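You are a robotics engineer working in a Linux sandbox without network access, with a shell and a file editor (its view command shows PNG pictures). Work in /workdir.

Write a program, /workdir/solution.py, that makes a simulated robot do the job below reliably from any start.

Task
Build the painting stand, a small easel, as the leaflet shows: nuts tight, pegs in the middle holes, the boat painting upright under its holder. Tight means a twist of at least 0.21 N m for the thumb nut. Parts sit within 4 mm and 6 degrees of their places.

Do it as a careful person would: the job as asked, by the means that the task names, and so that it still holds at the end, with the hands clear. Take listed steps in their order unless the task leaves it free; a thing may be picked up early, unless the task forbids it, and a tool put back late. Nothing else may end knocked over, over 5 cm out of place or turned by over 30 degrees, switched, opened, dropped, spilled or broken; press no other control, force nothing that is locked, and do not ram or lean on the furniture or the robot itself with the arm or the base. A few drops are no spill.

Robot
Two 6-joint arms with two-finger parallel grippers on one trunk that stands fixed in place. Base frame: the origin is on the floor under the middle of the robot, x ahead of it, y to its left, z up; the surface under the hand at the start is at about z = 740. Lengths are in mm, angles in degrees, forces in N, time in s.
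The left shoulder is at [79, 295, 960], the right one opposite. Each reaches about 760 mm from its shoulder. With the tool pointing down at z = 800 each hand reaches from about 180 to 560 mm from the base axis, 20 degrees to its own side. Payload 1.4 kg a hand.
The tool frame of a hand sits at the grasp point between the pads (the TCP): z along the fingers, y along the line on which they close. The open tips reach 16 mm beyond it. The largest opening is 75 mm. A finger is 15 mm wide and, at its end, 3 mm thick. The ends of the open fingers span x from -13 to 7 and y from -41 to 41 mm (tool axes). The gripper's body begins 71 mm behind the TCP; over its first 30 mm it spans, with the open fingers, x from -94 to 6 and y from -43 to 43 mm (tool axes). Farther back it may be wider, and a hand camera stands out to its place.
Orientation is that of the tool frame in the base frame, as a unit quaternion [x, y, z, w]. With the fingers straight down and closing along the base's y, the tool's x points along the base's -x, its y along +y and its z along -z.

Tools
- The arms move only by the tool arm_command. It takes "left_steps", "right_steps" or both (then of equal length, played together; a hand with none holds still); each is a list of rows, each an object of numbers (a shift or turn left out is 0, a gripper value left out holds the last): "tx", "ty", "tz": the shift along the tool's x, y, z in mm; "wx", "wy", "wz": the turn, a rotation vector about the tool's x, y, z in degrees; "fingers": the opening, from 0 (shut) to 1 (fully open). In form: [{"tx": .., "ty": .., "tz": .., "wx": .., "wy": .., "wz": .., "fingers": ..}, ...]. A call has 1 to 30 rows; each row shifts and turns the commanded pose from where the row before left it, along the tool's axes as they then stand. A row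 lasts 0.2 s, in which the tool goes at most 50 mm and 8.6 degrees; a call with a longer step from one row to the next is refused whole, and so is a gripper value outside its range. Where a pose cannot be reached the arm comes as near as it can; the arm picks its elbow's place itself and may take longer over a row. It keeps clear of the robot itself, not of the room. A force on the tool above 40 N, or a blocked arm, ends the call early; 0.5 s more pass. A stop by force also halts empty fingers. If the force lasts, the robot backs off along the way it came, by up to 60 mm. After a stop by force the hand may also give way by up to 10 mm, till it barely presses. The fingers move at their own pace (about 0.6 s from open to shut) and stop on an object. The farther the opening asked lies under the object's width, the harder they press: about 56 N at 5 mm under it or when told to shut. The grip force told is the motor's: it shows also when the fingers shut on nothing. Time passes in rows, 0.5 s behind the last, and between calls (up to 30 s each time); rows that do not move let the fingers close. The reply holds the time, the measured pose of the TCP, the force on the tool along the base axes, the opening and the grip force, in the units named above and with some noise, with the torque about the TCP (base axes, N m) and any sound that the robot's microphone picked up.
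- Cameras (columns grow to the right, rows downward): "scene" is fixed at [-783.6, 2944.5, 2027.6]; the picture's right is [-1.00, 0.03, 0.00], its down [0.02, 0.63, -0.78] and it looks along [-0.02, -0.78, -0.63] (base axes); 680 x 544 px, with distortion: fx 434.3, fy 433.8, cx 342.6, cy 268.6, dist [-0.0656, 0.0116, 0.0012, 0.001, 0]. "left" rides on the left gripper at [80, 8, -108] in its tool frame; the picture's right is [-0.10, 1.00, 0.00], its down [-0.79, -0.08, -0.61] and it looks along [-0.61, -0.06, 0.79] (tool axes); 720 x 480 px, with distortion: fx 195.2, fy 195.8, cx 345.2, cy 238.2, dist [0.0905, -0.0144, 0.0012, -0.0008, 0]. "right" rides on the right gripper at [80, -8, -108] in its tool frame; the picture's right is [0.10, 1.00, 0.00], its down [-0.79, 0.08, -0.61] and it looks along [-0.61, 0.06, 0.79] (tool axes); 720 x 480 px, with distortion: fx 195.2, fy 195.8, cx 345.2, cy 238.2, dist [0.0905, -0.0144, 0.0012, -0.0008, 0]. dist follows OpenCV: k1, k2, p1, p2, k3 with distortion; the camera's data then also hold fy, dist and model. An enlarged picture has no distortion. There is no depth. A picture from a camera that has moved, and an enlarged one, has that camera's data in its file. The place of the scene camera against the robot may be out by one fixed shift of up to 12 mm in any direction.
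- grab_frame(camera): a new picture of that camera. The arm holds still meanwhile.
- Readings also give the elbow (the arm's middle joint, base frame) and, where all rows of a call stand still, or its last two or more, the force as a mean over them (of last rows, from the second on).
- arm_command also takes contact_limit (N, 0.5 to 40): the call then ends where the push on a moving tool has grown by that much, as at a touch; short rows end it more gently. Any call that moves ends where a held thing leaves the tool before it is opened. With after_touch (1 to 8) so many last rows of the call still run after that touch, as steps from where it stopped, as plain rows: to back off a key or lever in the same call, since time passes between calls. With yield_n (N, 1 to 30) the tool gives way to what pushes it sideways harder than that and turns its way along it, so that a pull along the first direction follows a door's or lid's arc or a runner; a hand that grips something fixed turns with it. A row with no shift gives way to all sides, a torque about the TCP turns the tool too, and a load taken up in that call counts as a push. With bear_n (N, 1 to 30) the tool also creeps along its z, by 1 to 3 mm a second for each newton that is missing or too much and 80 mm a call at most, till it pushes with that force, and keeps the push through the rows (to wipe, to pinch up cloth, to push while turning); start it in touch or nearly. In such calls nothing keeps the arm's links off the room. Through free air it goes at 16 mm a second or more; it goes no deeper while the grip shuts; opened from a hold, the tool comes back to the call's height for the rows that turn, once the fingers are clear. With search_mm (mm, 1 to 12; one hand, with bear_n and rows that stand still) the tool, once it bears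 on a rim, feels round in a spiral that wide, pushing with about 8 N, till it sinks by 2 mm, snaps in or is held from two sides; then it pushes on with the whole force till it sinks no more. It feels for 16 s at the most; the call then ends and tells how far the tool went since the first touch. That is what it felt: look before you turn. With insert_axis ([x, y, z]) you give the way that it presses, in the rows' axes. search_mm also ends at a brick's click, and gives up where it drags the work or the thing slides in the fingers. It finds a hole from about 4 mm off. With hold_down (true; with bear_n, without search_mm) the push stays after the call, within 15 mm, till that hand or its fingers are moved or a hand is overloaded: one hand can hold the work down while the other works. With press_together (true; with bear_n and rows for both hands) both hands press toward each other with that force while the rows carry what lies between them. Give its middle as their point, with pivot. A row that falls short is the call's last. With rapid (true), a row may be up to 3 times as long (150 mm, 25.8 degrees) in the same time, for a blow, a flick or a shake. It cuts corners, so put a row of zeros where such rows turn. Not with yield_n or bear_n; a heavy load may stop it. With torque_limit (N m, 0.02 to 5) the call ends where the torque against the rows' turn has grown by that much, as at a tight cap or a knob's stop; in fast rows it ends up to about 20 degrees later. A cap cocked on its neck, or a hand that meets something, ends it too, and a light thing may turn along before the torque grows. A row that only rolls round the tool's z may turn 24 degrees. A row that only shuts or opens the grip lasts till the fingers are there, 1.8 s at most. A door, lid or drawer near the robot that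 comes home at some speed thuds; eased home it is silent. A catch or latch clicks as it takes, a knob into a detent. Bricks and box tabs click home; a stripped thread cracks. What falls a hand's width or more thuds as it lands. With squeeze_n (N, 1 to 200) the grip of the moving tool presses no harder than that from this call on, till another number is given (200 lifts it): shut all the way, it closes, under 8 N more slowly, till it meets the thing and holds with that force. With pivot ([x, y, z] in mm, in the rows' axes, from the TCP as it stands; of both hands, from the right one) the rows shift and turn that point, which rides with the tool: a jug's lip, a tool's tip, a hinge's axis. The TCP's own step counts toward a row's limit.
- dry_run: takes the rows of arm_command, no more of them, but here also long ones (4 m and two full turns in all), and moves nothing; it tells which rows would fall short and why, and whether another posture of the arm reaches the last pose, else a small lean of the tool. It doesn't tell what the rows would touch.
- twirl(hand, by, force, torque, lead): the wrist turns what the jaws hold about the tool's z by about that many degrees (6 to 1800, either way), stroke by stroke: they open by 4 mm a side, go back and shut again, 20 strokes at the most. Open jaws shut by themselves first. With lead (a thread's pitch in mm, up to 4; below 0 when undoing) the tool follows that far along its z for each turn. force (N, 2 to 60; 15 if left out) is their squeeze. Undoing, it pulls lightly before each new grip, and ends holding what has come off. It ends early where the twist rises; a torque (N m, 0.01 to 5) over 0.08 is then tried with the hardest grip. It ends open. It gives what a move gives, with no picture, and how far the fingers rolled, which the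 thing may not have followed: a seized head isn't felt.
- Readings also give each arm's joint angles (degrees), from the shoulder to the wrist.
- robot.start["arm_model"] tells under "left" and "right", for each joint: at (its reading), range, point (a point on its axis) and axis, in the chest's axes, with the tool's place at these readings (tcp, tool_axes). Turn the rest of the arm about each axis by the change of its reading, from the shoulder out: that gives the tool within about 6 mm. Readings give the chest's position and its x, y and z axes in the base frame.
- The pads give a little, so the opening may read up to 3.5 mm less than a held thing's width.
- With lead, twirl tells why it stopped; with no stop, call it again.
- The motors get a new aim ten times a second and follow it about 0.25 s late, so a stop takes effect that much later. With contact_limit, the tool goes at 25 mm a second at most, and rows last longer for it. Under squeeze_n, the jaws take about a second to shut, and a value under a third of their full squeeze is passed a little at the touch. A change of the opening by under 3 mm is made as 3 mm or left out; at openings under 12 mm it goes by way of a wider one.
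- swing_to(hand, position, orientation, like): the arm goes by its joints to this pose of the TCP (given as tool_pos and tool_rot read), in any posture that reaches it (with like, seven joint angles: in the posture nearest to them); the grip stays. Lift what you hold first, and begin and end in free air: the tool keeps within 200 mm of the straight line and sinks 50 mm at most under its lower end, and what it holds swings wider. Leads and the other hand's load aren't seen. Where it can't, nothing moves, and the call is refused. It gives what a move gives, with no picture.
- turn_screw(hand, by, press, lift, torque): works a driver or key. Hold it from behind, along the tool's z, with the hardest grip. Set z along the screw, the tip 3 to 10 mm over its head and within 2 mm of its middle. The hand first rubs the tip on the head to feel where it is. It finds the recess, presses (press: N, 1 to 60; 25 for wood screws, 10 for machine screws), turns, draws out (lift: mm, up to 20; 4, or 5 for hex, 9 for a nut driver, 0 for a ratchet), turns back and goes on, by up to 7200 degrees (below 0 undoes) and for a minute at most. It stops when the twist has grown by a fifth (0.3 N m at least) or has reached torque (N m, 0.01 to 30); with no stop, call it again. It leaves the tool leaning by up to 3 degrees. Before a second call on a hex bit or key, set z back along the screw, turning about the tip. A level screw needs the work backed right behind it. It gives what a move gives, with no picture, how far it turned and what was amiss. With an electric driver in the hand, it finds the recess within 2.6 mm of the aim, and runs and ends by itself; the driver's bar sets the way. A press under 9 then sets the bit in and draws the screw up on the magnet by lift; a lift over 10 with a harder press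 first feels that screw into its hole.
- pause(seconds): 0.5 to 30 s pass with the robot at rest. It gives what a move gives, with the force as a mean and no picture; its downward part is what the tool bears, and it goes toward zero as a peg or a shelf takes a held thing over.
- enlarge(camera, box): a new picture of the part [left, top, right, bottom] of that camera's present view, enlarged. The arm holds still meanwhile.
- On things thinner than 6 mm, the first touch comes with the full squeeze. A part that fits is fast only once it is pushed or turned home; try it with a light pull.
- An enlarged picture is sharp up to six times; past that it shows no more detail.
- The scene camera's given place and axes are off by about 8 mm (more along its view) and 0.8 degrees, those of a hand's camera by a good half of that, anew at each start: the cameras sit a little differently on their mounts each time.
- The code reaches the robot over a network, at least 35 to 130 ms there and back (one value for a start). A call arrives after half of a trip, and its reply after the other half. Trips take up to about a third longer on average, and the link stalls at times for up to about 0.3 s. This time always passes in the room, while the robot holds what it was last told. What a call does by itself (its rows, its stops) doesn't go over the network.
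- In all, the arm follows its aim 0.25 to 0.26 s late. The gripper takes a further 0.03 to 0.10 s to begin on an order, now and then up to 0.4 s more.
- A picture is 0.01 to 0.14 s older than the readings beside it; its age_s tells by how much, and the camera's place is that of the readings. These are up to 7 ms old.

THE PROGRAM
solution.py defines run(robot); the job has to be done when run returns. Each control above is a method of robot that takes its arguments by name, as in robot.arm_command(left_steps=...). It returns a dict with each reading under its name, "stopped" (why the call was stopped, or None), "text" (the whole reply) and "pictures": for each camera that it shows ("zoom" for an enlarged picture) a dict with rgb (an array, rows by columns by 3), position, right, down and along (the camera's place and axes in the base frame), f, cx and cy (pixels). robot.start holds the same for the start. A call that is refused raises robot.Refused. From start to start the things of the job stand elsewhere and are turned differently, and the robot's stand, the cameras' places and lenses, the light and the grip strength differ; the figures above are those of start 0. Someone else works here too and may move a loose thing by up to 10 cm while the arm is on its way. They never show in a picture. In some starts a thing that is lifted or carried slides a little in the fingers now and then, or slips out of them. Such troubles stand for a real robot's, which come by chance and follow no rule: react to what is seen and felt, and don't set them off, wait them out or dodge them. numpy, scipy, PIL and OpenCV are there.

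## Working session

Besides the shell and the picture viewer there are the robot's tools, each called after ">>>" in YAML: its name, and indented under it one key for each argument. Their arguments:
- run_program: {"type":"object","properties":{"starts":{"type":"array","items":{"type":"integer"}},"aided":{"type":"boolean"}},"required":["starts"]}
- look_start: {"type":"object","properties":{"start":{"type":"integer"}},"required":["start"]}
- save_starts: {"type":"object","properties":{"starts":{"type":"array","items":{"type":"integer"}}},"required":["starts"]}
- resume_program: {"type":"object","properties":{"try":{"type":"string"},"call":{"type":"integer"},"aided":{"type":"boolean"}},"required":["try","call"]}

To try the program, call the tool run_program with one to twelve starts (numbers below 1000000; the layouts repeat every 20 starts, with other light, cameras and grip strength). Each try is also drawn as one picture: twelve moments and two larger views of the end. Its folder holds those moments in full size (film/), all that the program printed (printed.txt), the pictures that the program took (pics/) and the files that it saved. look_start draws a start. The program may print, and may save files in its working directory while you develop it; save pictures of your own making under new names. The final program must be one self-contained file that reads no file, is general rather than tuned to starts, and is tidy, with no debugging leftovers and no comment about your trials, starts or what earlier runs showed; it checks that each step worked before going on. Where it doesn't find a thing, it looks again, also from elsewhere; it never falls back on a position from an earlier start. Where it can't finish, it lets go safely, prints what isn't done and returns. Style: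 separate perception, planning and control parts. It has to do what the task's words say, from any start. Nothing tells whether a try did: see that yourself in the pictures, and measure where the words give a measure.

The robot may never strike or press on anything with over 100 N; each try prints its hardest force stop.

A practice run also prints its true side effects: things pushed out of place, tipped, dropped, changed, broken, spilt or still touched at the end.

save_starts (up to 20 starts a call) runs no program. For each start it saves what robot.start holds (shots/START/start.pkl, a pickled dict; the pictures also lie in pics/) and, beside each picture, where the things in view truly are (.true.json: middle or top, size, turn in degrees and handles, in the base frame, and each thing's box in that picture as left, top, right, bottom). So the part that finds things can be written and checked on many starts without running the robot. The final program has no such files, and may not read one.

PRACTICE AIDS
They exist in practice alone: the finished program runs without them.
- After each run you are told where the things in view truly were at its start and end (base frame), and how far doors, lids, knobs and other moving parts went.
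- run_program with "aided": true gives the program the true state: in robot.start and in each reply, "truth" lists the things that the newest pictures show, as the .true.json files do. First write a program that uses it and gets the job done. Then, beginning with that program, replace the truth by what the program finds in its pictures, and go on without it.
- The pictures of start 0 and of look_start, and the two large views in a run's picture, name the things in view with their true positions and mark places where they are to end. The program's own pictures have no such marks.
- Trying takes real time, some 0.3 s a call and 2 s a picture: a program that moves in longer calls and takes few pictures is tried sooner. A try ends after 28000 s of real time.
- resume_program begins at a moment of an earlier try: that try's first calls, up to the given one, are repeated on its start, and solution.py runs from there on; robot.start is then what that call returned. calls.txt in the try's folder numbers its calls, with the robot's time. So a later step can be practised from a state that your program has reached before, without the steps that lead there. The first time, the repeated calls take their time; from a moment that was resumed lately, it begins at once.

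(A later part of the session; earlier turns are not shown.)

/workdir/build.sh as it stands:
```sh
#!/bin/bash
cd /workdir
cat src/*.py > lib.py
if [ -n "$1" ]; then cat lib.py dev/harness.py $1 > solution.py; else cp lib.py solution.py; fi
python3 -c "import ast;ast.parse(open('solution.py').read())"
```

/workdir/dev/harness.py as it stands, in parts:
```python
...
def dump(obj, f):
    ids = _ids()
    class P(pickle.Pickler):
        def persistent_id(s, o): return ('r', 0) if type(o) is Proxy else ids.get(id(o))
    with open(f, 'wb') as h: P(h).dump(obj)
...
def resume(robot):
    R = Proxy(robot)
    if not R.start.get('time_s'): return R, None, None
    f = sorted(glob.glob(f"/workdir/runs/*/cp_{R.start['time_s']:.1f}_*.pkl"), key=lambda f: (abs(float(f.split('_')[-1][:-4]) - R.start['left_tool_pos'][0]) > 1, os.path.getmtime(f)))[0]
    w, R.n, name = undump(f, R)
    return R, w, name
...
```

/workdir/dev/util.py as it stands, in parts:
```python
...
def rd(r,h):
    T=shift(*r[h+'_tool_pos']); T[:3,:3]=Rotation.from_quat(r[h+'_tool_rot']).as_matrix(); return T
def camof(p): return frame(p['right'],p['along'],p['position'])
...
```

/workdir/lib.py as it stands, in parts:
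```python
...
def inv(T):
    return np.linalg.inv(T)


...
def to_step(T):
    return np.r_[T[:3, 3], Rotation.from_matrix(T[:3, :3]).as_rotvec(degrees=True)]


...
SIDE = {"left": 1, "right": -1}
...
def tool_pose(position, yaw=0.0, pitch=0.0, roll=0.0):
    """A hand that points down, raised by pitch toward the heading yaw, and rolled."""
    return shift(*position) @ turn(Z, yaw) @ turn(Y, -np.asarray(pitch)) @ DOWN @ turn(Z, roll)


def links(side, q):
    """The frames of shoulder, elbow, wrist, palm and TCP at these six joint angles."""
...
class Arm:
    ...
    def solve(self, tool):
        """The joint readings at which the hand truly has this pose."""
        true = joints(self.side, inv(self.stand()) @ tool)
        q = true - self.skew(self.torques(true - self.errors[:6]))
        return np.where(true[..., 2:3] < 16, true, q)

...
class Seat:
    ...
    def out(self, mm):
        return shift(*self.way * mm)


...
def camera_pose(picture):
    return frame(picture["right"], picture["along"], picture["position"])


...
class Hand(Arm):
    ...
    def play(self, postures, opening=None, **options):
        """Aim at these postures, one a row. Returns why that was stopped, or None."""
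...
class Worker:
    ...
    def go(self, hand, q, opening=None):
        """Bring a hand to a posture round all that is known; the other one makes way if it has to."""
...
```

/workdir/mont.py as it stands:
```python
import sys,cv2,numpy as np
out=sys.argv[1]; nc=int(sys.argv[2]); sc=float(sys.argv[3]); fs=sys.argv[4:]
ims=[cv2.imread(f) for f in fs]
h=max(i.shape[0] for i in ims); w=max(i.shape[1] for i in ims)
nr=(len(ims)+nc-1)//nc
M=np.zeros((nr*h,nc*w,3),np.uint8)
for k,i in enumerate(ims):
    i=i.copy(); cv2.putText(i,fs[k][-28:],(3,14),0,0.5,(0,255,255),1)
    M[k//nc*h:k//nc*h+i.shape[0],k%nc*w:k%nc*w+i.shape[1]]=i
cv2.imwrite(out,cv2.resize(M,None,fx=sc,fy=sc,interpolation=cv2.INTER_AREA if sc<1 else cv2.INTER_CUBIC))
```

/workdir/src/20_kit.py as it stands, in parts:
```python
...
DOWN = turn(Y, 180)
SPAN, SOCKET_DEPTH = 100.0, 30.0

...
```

View /workdir/v/a.png

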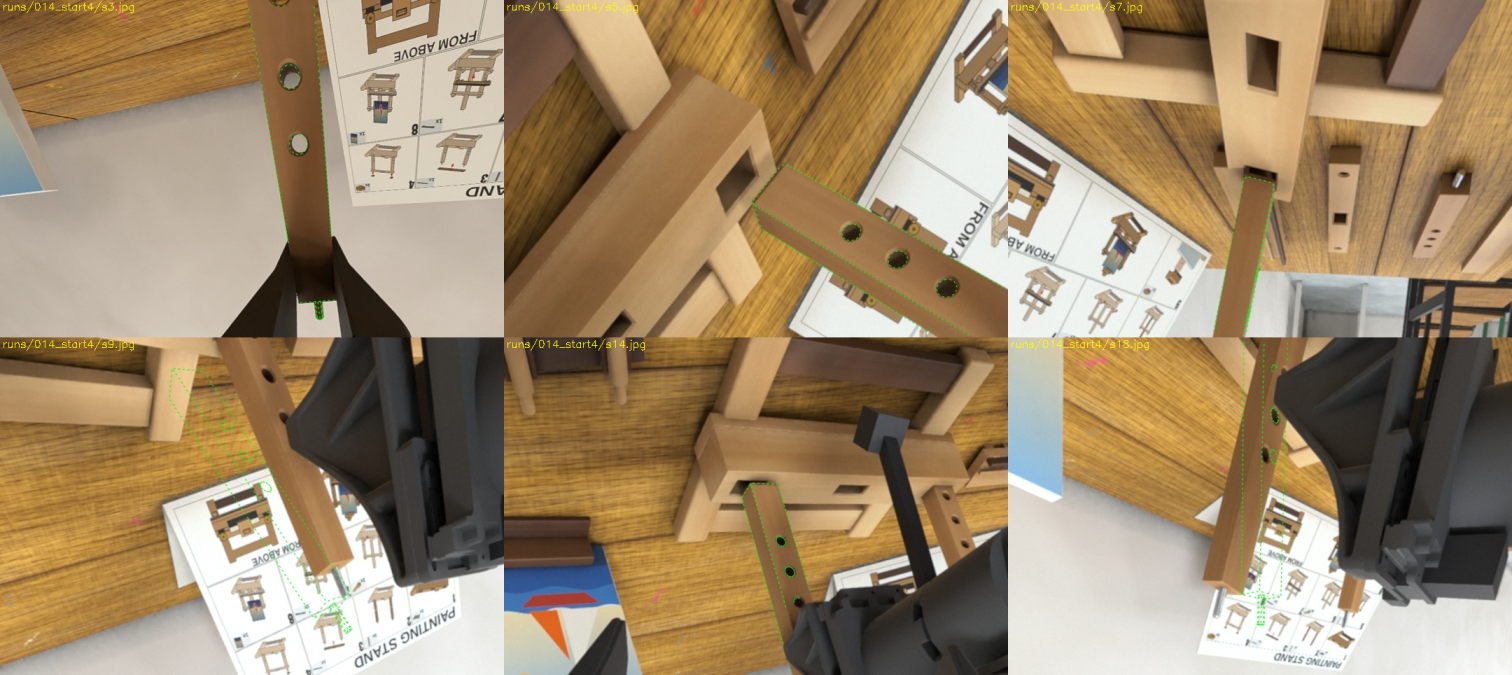

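```bash
cd /workdir && python3 mont.py v/a.png 2 0.8 runs/014_start4/s{13,15,16,17}.jpg; tail -45 runs/014_start4/calls.txt | cut -c1-150 | head -32
```

```text
88 157.4 s arm_command
89 157.4 s enlarge
90 158.8 s pause
91 163.5 s arm_command
92 169.9 s arm_command
93 170.9 s arm_command
94 170.9 s enlarge
95 173.6 s arm_command
96 174.3 s arm_command
97 175.1 s arm_command
98 176.2 s arm_command
99 177.2 s arm_command
100 178.0 s arm_command
101 178.8 s arm_command
102 179.9 s arm_command
103 181.9 s arm_command
104 181.9 s enlarge
105 189.5 s arm_command
106 191.7 s arm_command
107 191.9 s enlarge
108 195.2 s arm_command
109 195.2 s enlarge
110 196.8 s arm_command
111 197.5 s arm_command
112 198.3 s arm_command
113 199.1 s arm_command
114 199.9 s arm_command
115 200.7 s arm_command
116 201.4 s arm_command
117 202.7 s arm_command
118 202.8 s enlarge
119 204.0 s arm_command
```

View /workdir/v/a.png

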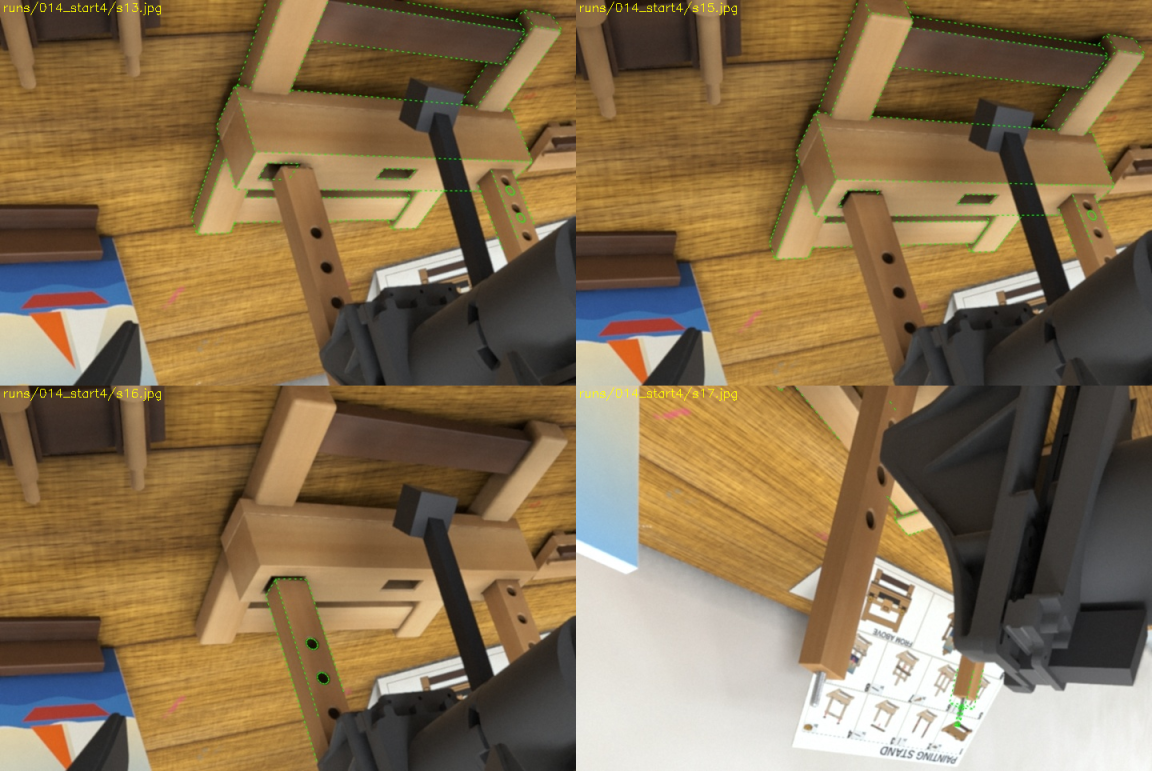

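```bash
cd /workdir && sed -i 's/^SPAN, SOCKET_DEPTH = 100.0, 30.0/SPAN, SOCKET_DEPTH = 100.0, 40.0/' src/20_kit.py && cat > dev/t7.py <<'E'
def run(robot):
    R,w,name=resume(robot); w.__class__=Builder
    hand=w.hands[0]; out={}
    for nm,T in (('flat',tool_pose((400,200,1000),-10,85)),('down',tool_pose((400,200,900),0,20))):
        w.go(hand,hand.solve(T)); q0=hand.aim.copy(); L=[]
        seq=list(np.arange(0,1.51,.15))+list(np.arange(1.35,-.5,-.15))+[.5,.5,0,1,.7,.4,.6,2,1.2,1.2,3,0]
        for d in seq:
            hand.play([q0+d]); L.append(np.r_[d,hand.q-q0])
        out[nm]=np.array(L)
    pickle.dump(out,open('stair.pkl','wb')); print(R.last['left_tool_pos'],R.last['left_tool_rot'],R.last['left_joint angles'])
E
./build.sh dev/t7.py
```

```text
(no output)
```

>>> resume_program:
  try: "runs/013_start4"
  call: 50

```text
start 4: the program crashed; ended at 118 s after 37 calls; force stops 0; side effects: none; picture: runs/015_start4/film.png
truly, at the start (base frame, mm): easel base middle [406.0, 44.0, 775.0], turned 98.0 degrees; easel upright middle [278.0, 350.0, 749.0], turned 1.0 degrees; ledge peg middle [298.0, -162.0, 758.0], turned -87.0 degrees; easel upright middle [323.0, 343.0, 749.0], turned 2.0 degrees; ledge peg middle [301.0, -223.0, 758.0], turned -87.0 degrees; easel mast middle [204.0, 387.0, 746.0], turned 3.0 degrees; cross rail middle [375.0, 340.0, 747.0], turned -92.0 degrees; canvas ledge middle [460.0, 343.0, 755.0], turned -93.0 degrees; canvas holder middle [256.0, -371.0, 751.0], turned 89.0 degrees; boat painting middle [498.0, -240.0, 836.0], turned -101.0 degrees; thumb nut middle [218.0, 152.0, 747.0], turned -11.0 degrees; thumb nut middle [401.0, -287.0, 747.0], turned -65.0 degrees; peg rest middle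 [295.0, -192.0, 749.0], turned -87.0 degrees; slotted rest middle [498.0, -240.0, 755.0], turned -101.0 degrees; leaflet middle [690.0, 331.0, 873.0], turned -81.0 degrees
truly, at the end (base frame, mm): easel base middle [407.0, 24.0, 775.0], turned -100.0 degrees; easel upright middle [278.0, 350.0, 749.0], turned 1.0 degrees; ledge peg middle [298.0, -162.0, 758.0], turned -87.0 degrees; easel upright middle [323.0, 343.0, 749.0], turned 2.0 degrees; ledge peg middle [301.0, -223.0, 758.0], turned -87.0 degrees; easel mast middle [204.0, 387.0, 746.0], turned 3.0 degrees; cross rail middle [375.0, 340.0, 747.0], turned -92.0 degrees; canvas ledge middle [460.0, 343.0, 755.0], turned -93.0 degrees; canvas holder middle [256.0, -371.0, 751.0], turned 89.0 degrees; boat painting middle [498.0, -240.0, 836.0], turned -101.0 degrees; thumb nut middle [218.0, 152.0, 747.0], turned -11.0 degrees; thumb nut middle [401.0, -287.0, 747.0], turned -65.0 degrees; peg rest middle [295.0, -192.0, 749.0], turned -87.0 degrees; leaflet middle [690.0, 331.0, 873.0], turned -81.0 degrees; slotted rest middle [498.0, -240.0, 755.0], turned -101.0 degrees
Traceback (most recent call last):
  File "solution.py", line 1800, in run
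    hand.play([q0+d]); L.append(np.r_[d,hand.q-q0])
    ~~~~~~~~~^^^^^^^^
  File "solution.py", line 1458, in play
    stopped = self.command(rows, **options)["stopped"]
              ~~~~~~~~~~~~^^^^^^^^^^^^^^^^^
  File "solution.py", line 1446, in command
    reply = self.robot.arm_command(**{self.name + "_steps": rows}, **options)
  File "solution.py", line 1727, in call
    r = getattr(s._r, name)(**k); s.last = r
Refused: row 1 steps farther than a row can; nothing moved
```

```bash
cd /workdir && sed -i 's/,1.2,1.2,3,0\]/,1.2,1.2,2.5,1]/' dev/t7.py && ./build.sh dev/t7.py
```

```text
(no output)
```

>>> resume_program:
  try: "runs/013_start4"
  call: 50

```text
start 4: the program ran to its end; ended at 150 s after 74 calls; force stops 0; side effects: none; picture: runs/016_start4/film.png
truly, at the start (base frame, mm): easel base middle [406.0, 44.0, 775.0], turned 98.0 degrees; easel upright middle [278.0, 350.0, 749.0], turned 1.0 degrees; ledge peg middle [298.0, -162.0, 758.0], turned -87.0 degrees; easel upright middle [323.0, 343.0, 749.0], turned 2.0 degrees; ledge peg middle [301.0, -223.0, 758.0], turned -87.0 degrees; easel mast middle [204.0, 387.0, 746.0], turned 3.0 degrees; cross rail middle [375.0, 340.0, 747.0], turned -92.0 degrees; canvas ledge middle [460.0, 343.0, 755.0], turned -93.0 degrees; canvas holder middle [256.0, -371.0, 751.0], turned 89.0 degrees; boat painting middle [498.0, -240.0, 836.0], turned -101.0 degrees; thumb nut middle [218.0, 152.0, 747.0], turned -11.0 degrees; thumb nut middle [401.0, -287.0, 747.0], turned -65.0 degrees; peg rest middle [295.0, -192.0, 749.0], turned -87.0 degrees; slotted rest middle [498.0, -240.0, 755.0], turned -101.0 degrees; leaflet middle [690.0, 331.0, 873.0], turned -81.0 degrees
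truly, at the end (base frame, mm): easel base middle [407.0, 24.0, 775.0], turned -100.0 degrees; easel upright middle [278.0, 350.0, 749.0], turned 1.0 degrees; ledge peg middle [298.0, -162.0, 758.0], turned -87.0 degrees; easel upright middle [323.0, 343.0, 749.0], turned 2.0 degrees; ledge peg middle [301.0, -223.0, 758.0], turned -87.0 degrees; easel mast middle [204.0, 387.0, 746.0], turned 3.0 degrees; cross rail middle [375.0, 340.0, 747.0], turned -92.0 degrees; canvas ledge middle [460.0, 343.0, 755.0], turned -93.0 degrees; canvas holder middle [256.0, -371.0, 751.0], turned 89.0 degrees; boat painting middle [498.0, -240.0, 836.0], turned -101.0 degrees; thumb nut middle [218.0, 152.0, 747.0], turned -11.0 degrees; thumb nut middle [401.0, -287.0, 747.0], turned -65.0 degrees; leaflet middle [690.0, 331.0, 873.0], turned -81.0 degrees; peg rest middle [295.0, -192.0, 749.0], turned -87.0 degrees; slotted rest middle [498.0, -240.0, 755.0], turned -101.0 degrees
[387.2, 202.9, 894.4] [-0.011, 0.984, 0.003, 0.179] [17.6, 9.3, 0.0, 114.2, 36.9, 96.8, 17.6]
```

```bash
cd /workdir && python3 -c "
import pickle,glob,numpy as np
np.set_printoptions(precision=2,suppress=True,linewidth=150)
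o=pickle.load(open(sorted(glob.glob('runs/*/stair.pkl'))[-1],'rb'))
a,b=o['flat'],o['down']
for r,s in zip(a,b): print('%5.2f'%r[0],' '.join('%5.2f'%x for x in r[1:]),'|',' '.join('%5.2f'%x for x in s[1:]))
"
```

```text
 0.00 -0.60 -0.60 -0.39  0.60 -0.60  0.60 | -0.58 -0.60  0.41 -0.50 -0.29 -0.26
 0.15 -0.47 -0.53  0.16 -0.26 -0.38  0.62 | -0.45 -0.50  0.40 -0.42 -0.19 -0.26
 0.30 -0.80 -0.37  0.33  0.01 -0.66  0.53 | -0.57 -0.29  0.50 -0.06 -0.42 -0.30
 0.45 -0.44 -0.23  0.33  0.28 -0.32  0.65 | -0.37 -0.12  0.53  0.08  0.01  0.30
 0.60 -0.27 -0.03  0.41  0.23 -0.33  0.71 | -0.15 -0.03  0.75  0.37 -0.01  0.32
 0.75 -0.30  0.12  0.65  0.26 -0.30  0.75 |  0.07  0.33  0.64  0.55  0.19  0.53
 0.90  0.16  0.39  0.69  0.98  0.19  0.81 |  0.12  0.38  1.19  0.48  0.25  0.36
 1.05  0.06  0.81  0.94  0.20  0.10  0.94 |  0.18  0.38  1.23  0.55  0.26  0.54
 1.20  0.22  0.71  1.15  1.02  0.59  1.30 |  0.55  0.49  1.28  0.62  0.63  0.62
 1.35  0.38  0.76  1.27  0.84  0.67  1.39 |  0.74  0.77  1.46  0.92  0.71  0.84
 1.50  0.57  1.02  1.51  0.69  0.84  1.34 |  0.85  1.07  1.45  1.48  0.67  1.35
 1.35  0.20  0.90  1.45  1.35  0.44  1.45 |  0.74  1.10  1.45  1.21  0.69  1.11
 1.20  0.70  0.92  1.11  1.20  0.98  1.19 |  0.53  1.11  1.46  1.18  0.65  1.13
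 1.05  0.46  0.74  0.92  1.40  0.90  1.29 |  0.49  0.93  1.35  0.84  0.60  1.07
 0.90  0.31  0.65  0.82  1.08  0.71  1.22 |  0.41  0.98  0.95  0.93  0.53  0.99
 0.75  0.14  0.46  0.70  0.65  0.66  0.91 |  0.17  0.71  1.01  0.44  0.25  0.53
 0.60  0.00  0.29  0.60  0.35  0.55  0.91 |  0.11  0.63  0.72  0.56  0.21  0.58
 0.45  0.15  0.11  0.35  0.76  0.70  0.91 |  0.05  0.40  0.51  0.41  0.38  0.57
 0.30 -0.65 -0.25  0.31  0.40 -0.45  0.75 |  0.02  0.43  0.22  0.53  0.29  0.55
 0.15 -0.32 -0.33  0.21  0.33 -0.11  0.69 | -0.19  0.15  0.29  0.08  0.10 -0.00
 0.00 -0.69 -0.33  0.08 -0.19 -0.29  0.51 | -0.44  0.25 -0.08  0.20 -0.01  0.11
-0.15 -0.74 -0.82  0.08 -0.53 -0.29  0.45 | -0.37 -0.14 -0.10 -0.21 -0.29 -0.15
-0.30 -1.22 -0.87 -0.11 -0.18 -0.85  0.07 | -0.63 -0.07 -0.35 -0.12 -0.21 -0.21
-0.45 -1.04 -0.90 -0.07 -1.01 -0.65 -0.15 | -0.70 -0.63 -0.26 -0.59 -0.09 -0.35
 0.50 -0.57  0.02  0.43 -0.15 -0.37  0.70 | -0.02 -0.26  0.58  0.19  0.07  0.29
 0.50 -0.63 -0.02  0.41 -0.10 -0.50  0.62 | -0.07 -0.30  0.66  0.11 -0.07  0.15
 0.00 -0.78 -0.40  0.39 -0.51 -0.45  0.40 | -0.28 -0.25  0.11  0.20 -0.26  0.06
 1.00  0.01  0.29  1.07  0.39  0.12  1.29 |  0.24  0.35  0.96  0.32  0.15  0.36
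 0.70 -0.34  0.29  1.03  0.36 -0.30  1.17 |  0.25  0.44  1.05  0.30  0.25  0.47
 0.40 -0.60 -0.21  0.75  0.09 -0.25  0.80 | -0.04  0.41  0.73  0.23  0.05  0.32
 0.60 -0.25 -0.26  0.76  0.12  0.09  0.96 |  0.16  0.47  0.71  0.32  0.07  0.40
 2.00  0.99  1.13  2.13  1.52  1.06  1.91 |  1.19  1.29  2.13  1.75  1.23  1.55
 1.20  0.11  0.78  1.57  1.26  0.27  1.50 |  0.76  1.15  1.83  1.28  1.06  1.33
 1.20  0.20  0.63  1.50  1.48  0.35  1.50 |  0.76  1.15  1.84  1.26  1.06  1.33
 2.50  1.73  1.46  2.46  2.26  1.82  2.75 |  1.70  1.35  2.74  2.16  1.51  1.97
 1.00  0.30  0.94  1.14  0.83  0.84  1.16 |  0.69  0.72  1.63  1.18  0.70  0.81
```

```bash
cd /workdir && cat > dev/t7.py <<'E'
def run(robot):
    R,w,name=resume(robot); w.__class__=Builder
    hand=w.hands[0]; out={}
    for nm,T in (('flat',tool_pose((400,200,1000),-10,85)),):
        w.go(hand,hand.solve(T)); q0=hand.aim.copy(); L=[]
        seq=list(np.arange(0,1.51,.15))+list(np.arange(1.35,-.2,-.15))+[.5,.5,0,1,.7,.4,.6,2,1.2,1.2]
        for k,d in enumerate(seq):
            hand.play([q0+d]); r=R.last; j=np.delete(r['left_joint angles'],2); F=links(1,j)[-1]
            L.append(np.r_[d,j-q0,F[:3,3]-r['left_tool_pos']])
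            if k%6==0:
                p=R.enlarge(camera='left',box=[200.,100.,300.,200.])['pictures']['zoom']; print(np.round(to_step(inv(hand.seat)@inv(F)@camera_pose(p)),2).tolist())
        out[nm]=np.array(L)
    for r in L: print(' '.join('%5.2f'%x for x in r))
E
./build.sh dev/t7.py
```

```text
(no output)
```

>>> resume_program:
  try: "runs/013_start4"
  call: 50

```text
start 4: the program ran to its end; ended at 116 s after 39 calls; force stops 0; side effects: none; picture: runs/017_start4/film.png
truly, at the start (base frame, mm): easel base middle [406.0, 44.0, 775.0], turned 98.0 degrees; easel upright middle [278.0, 350.0, 749.0], turned 1.0 degrees; ledge peg middle [298.0, -162.0, 758.0], turned -87.0 degrees; easel upright middle [323.0, 343.0, 749.0], turned 2.0 degrees; ledge peg middle [301.0, -223.0, 758.0], turned -87.0 degrees; easel mast middle [204.0, 387.0, 746.0], turned 3.0 degrees; cross rail middle [375.0, 340.0, 747.0], turned -92.0 degrees; canvas ledge middle [460.0, 343.0, 755.0], turned -93.0 degrees; canvas holder middle [256.0, -371.0, 751.0], turned 89.0 degrees; boat painting middle [498.0, -240.0, 836.0], turned -101.0 degrees; thumb nut middle [218.0, 152.0, 747.0], turned -11.0 degrees; thumb nut middle [401.0, -287.0, 747.0], turned -65.0 degrees; peg rest middle [295.0, -192.0, 749.0], turned -87.0 degrees; slotted rest middle [498.0, -240.0, 755.0], turned -101.0 degrees; leaflet middle [690.0, 331.0, 873.0], turned -81.0 degrees
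truly, at the end (base frame, mm): easel base middle [407.0, 24.0, 775.0], turned -100.0 degrees; easel upright middle [278.0, 350.0, 749.0], turned 1.0 degrees; ledge peg middle [298.0, -162.0, 758.0], turned -87.0 degrees; easel upright middle [323.0, 343.0, 749.0], turned 2.0 degrees; ledge peg middle [301.0, -223.0, 758.0], turned -87.0 degrees; easel mast middle [204.0, 387.0, 746.0], turned 3.0 degrees; cross rail middle [375.0, 340.0, 747.0], turned -92.0 degrees; canvas ledge middle [460.0, 343.0, 755.0], turned -93.0 degrees; canvas holder middle [256.0, -371.0, 751.0], turned 89.0 degrees; boat painting middle [498.0, -240.0, 836.0], turned -101.0 degrees; thumb nut middle [218.0, 152.0, 747.0], turned -11.0 degrees; thumb nut middle [401.0, -287.0, 747.0], turned -65.0 degrees; peg rest middle [295.0, -192.0, 749.0], turned -87.0 degrees; leaflet middle [690.0, 331.0, 873.0], turned -81.0 degrees; slotted rest middle [498.0, -240.0, 755.0], turned -101.0 degrees
[0.12, 0.98, -0.79, 0.03, -0.05, -0.03]
[0.3, 0.87, -1.2, 0.09, -0.05, -0.01]
[0.46, 0.64, -0.98, 0.01, -0.04, 0.09]
[0.34, 0.6, -1.16, 0.08, 0.02, 0.07]
[0.17, 0.55, -1.41, 0.18, 0.04, -0.0]
[0.17, 0.84, -0.57, -0.03, 0.08, -0.03]
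 0.00 -0.58 -0.54 -0.38  0.57 -0.51  0.63  0.09  0.12 -0.29
 0.15 -0.48 -0.54  0.22 -0.23 -0.41  0.63  0.01  0.09 -0.32
 0.30 -0.68 -0.34  0.32 -0.03 -0.51  0.53 -0.12 -0.28  0.12
 0.45 -0.48 -0.14  0.32  0.27 -0.31  0.63  0.20  0.37 -0.24
 0.60 -0.28 -0.04  0.42  0.27 -0.21  0.73 -0.17  0.00 -0.30
 0.75 -0.38  0.36  0.62 -0.03 -0.31  0.73  0.19 -0.03  0.39
 0.90 -0.18  0.46  0.82  0.07 -0.11  0.73  0.00 -0.09 -0.08
 1.05  0.12  0.46  0.82  0.97  0.49  1.23 -0.04  0.13  0.17
 1.20  0.32  0.76  1.22  0.57  0.69  1.23 -0.14 -0.02 -0.03
 1.35  0.42  0.76  1.22  0.57  0.59  1.23  0.04 -0.17  0.27
 1.50  0.52  0.96  1.32  0.97  0.69  1.43  0.25 -0.09  0.34
 1.35  0.52  0.96  1.32  1.37  0.79  1.33  0.01  0.13  0.01
 1.20  0.22  0.86  1.12  1.37  0.59  1.43 -0.17 -0.22  0.04
 1.05  0.42  0.76  1.02  1.27  0.79  1.53  0.13  0.20 -0.38
 0.90  0.12  0.56  0.92  0.77  0.39  1.23  0.08 -0.04  0.04
 0.75  0.32  0.46  0.72  0.67  0.69  1.23 -0.29 -0.37 -0.29
 0.60  0.02  0.26  0.62  0.37  0.49  1.23 -0.32  0.04 -0.05
 0.45 -0.18  0.26  0.32  0.67  0.49  1.23  0.30 -0.14 -0.08
 0.30 -0.28 -0.04  0.32  0.17 -0.01  0.93 -0.23 -0.52  0.03
 0.15 -0.58 -0.34  0.12  0.57 -0.21  0.93 -0.11 -0.03 -0.33
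 0.00 -0.58 -0.44  0.12 -0.13 -0.21  0.83 -0.35 -0.22 -0.57
-0.15 -0.38 -0.84  0.02 -0.13 -0.01  0.43  0.03 -0.35  0.36
 0.50 -0.28 -0.34  0.32  0.27  0.09  0.83  0.08  0.08  0.50
 0.50 -0.18 -0.34  0.32  0.37  0.09  0.73 -0.06 -0.19 -0.02
 0.00 -0.68 -0.64  0.22 -0.03 -0.31  0.53  0.06 -0.20  0.51
 1.00  0.02  0.46  1.22  0.17  0.29  1.23  0.19  0.10  0.07
 0.70 -0.18  0.26  1.12  0.47  0.09  1.03  0.19  0.28 -0.17
 0.40 -0.18 -0.14  0.82 -0.13  0.09  0.73 -0.14  0.01 -0.49
 0.60 -0.08 -0.04  0.82  0.27  0.19  0.83 -0.21  0.04 -0.59
 2.00  0.62  0.66  2.22  1.67  0.69  2.03  0.21  0.45 -0.18
 1.20  0.22  0.66  1.92  1.07  0.39  1.43 -0.15 -0.01 -0.74
 1.20  0.12  0.66  1.92  1.07  0.49  1.53 -0.04  0.47 -0.63
```

```bash
cd /workdir && cat > dev/d3.py <<'E'
from util import *
for s in range(7):
    st=pickle.load(open(f'shots/{s}/start.pkl','rb'))
    for h in ('left',):
        T=rd(st,h); C=camof(st['pictures'][h]); F=links(SIDE[h],np.delete(st[h+'_joint angles'],2))[-1]
        print(to_step(inv(T)@C),to_step(inv(F)@C),to_step(inv(F)@T))
print(st['pictures']['left']['position'],st['pictures']['left']['along'])
E
python3 dev/d3.py
```

```text
[  78.87    7.23 -107.39  -28.49  -31.36   91.73] [  79.      7.49 -107.52  -28.45  -31.34   91.73] [ 0.21  0.24 -0.08  0.01  0.04  0.  ]
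[  79.47    8.74 -106.97  -28.55  -31.38   91.7 ] [  79.48    8.51 -107.    -28.54  -31.46   91.79] [-0.04 -0.41 -0.09  0.02 -0.04  0.1 ]
[  80.92    7.98 -107.37  -28.47  -31.29   91.73] [  80.7     8.03 -107.18  -28.52  -31.28   91.75] [-0.25  0.11  0.17 -0.04 -0.02  0.01]
[  80.18    8.47 -106.88  -28.42  -31.47   91.81] [  79.88    8.61 -107.02  -28.42  -31.44   91.8 ] [-0.27  0.19 -0.11 -0.02  0.02 -0.01]
[  80.35    8.59 -107.06  -28.55  -31.39   91.75] [  80.11    8.51 -107.17  -28.4   -31.33   91.75] [ 0.02 -0.17  0.08  0.05  0.14 -0.  ]
[  78.52    7.71 -107.33  -28.45  -31.36   91.74] [  78.44    7.77 -107.25  -28.42  -31.43   91.84] [-0.08 -0.15  0.06  0.03 -0.01  0.11]
[  79.56    8.95 -107.02  -28.44  -31.43   91.7 ] [  79.21    8.85 -107.23  -28.43  -31.39   91.73] [-0.29 -0.07 -0.16 -0.03  0.03  0.02]
[ 214.2  169.9 1084. ] [ 0.62 -0.06 -0.79]
```

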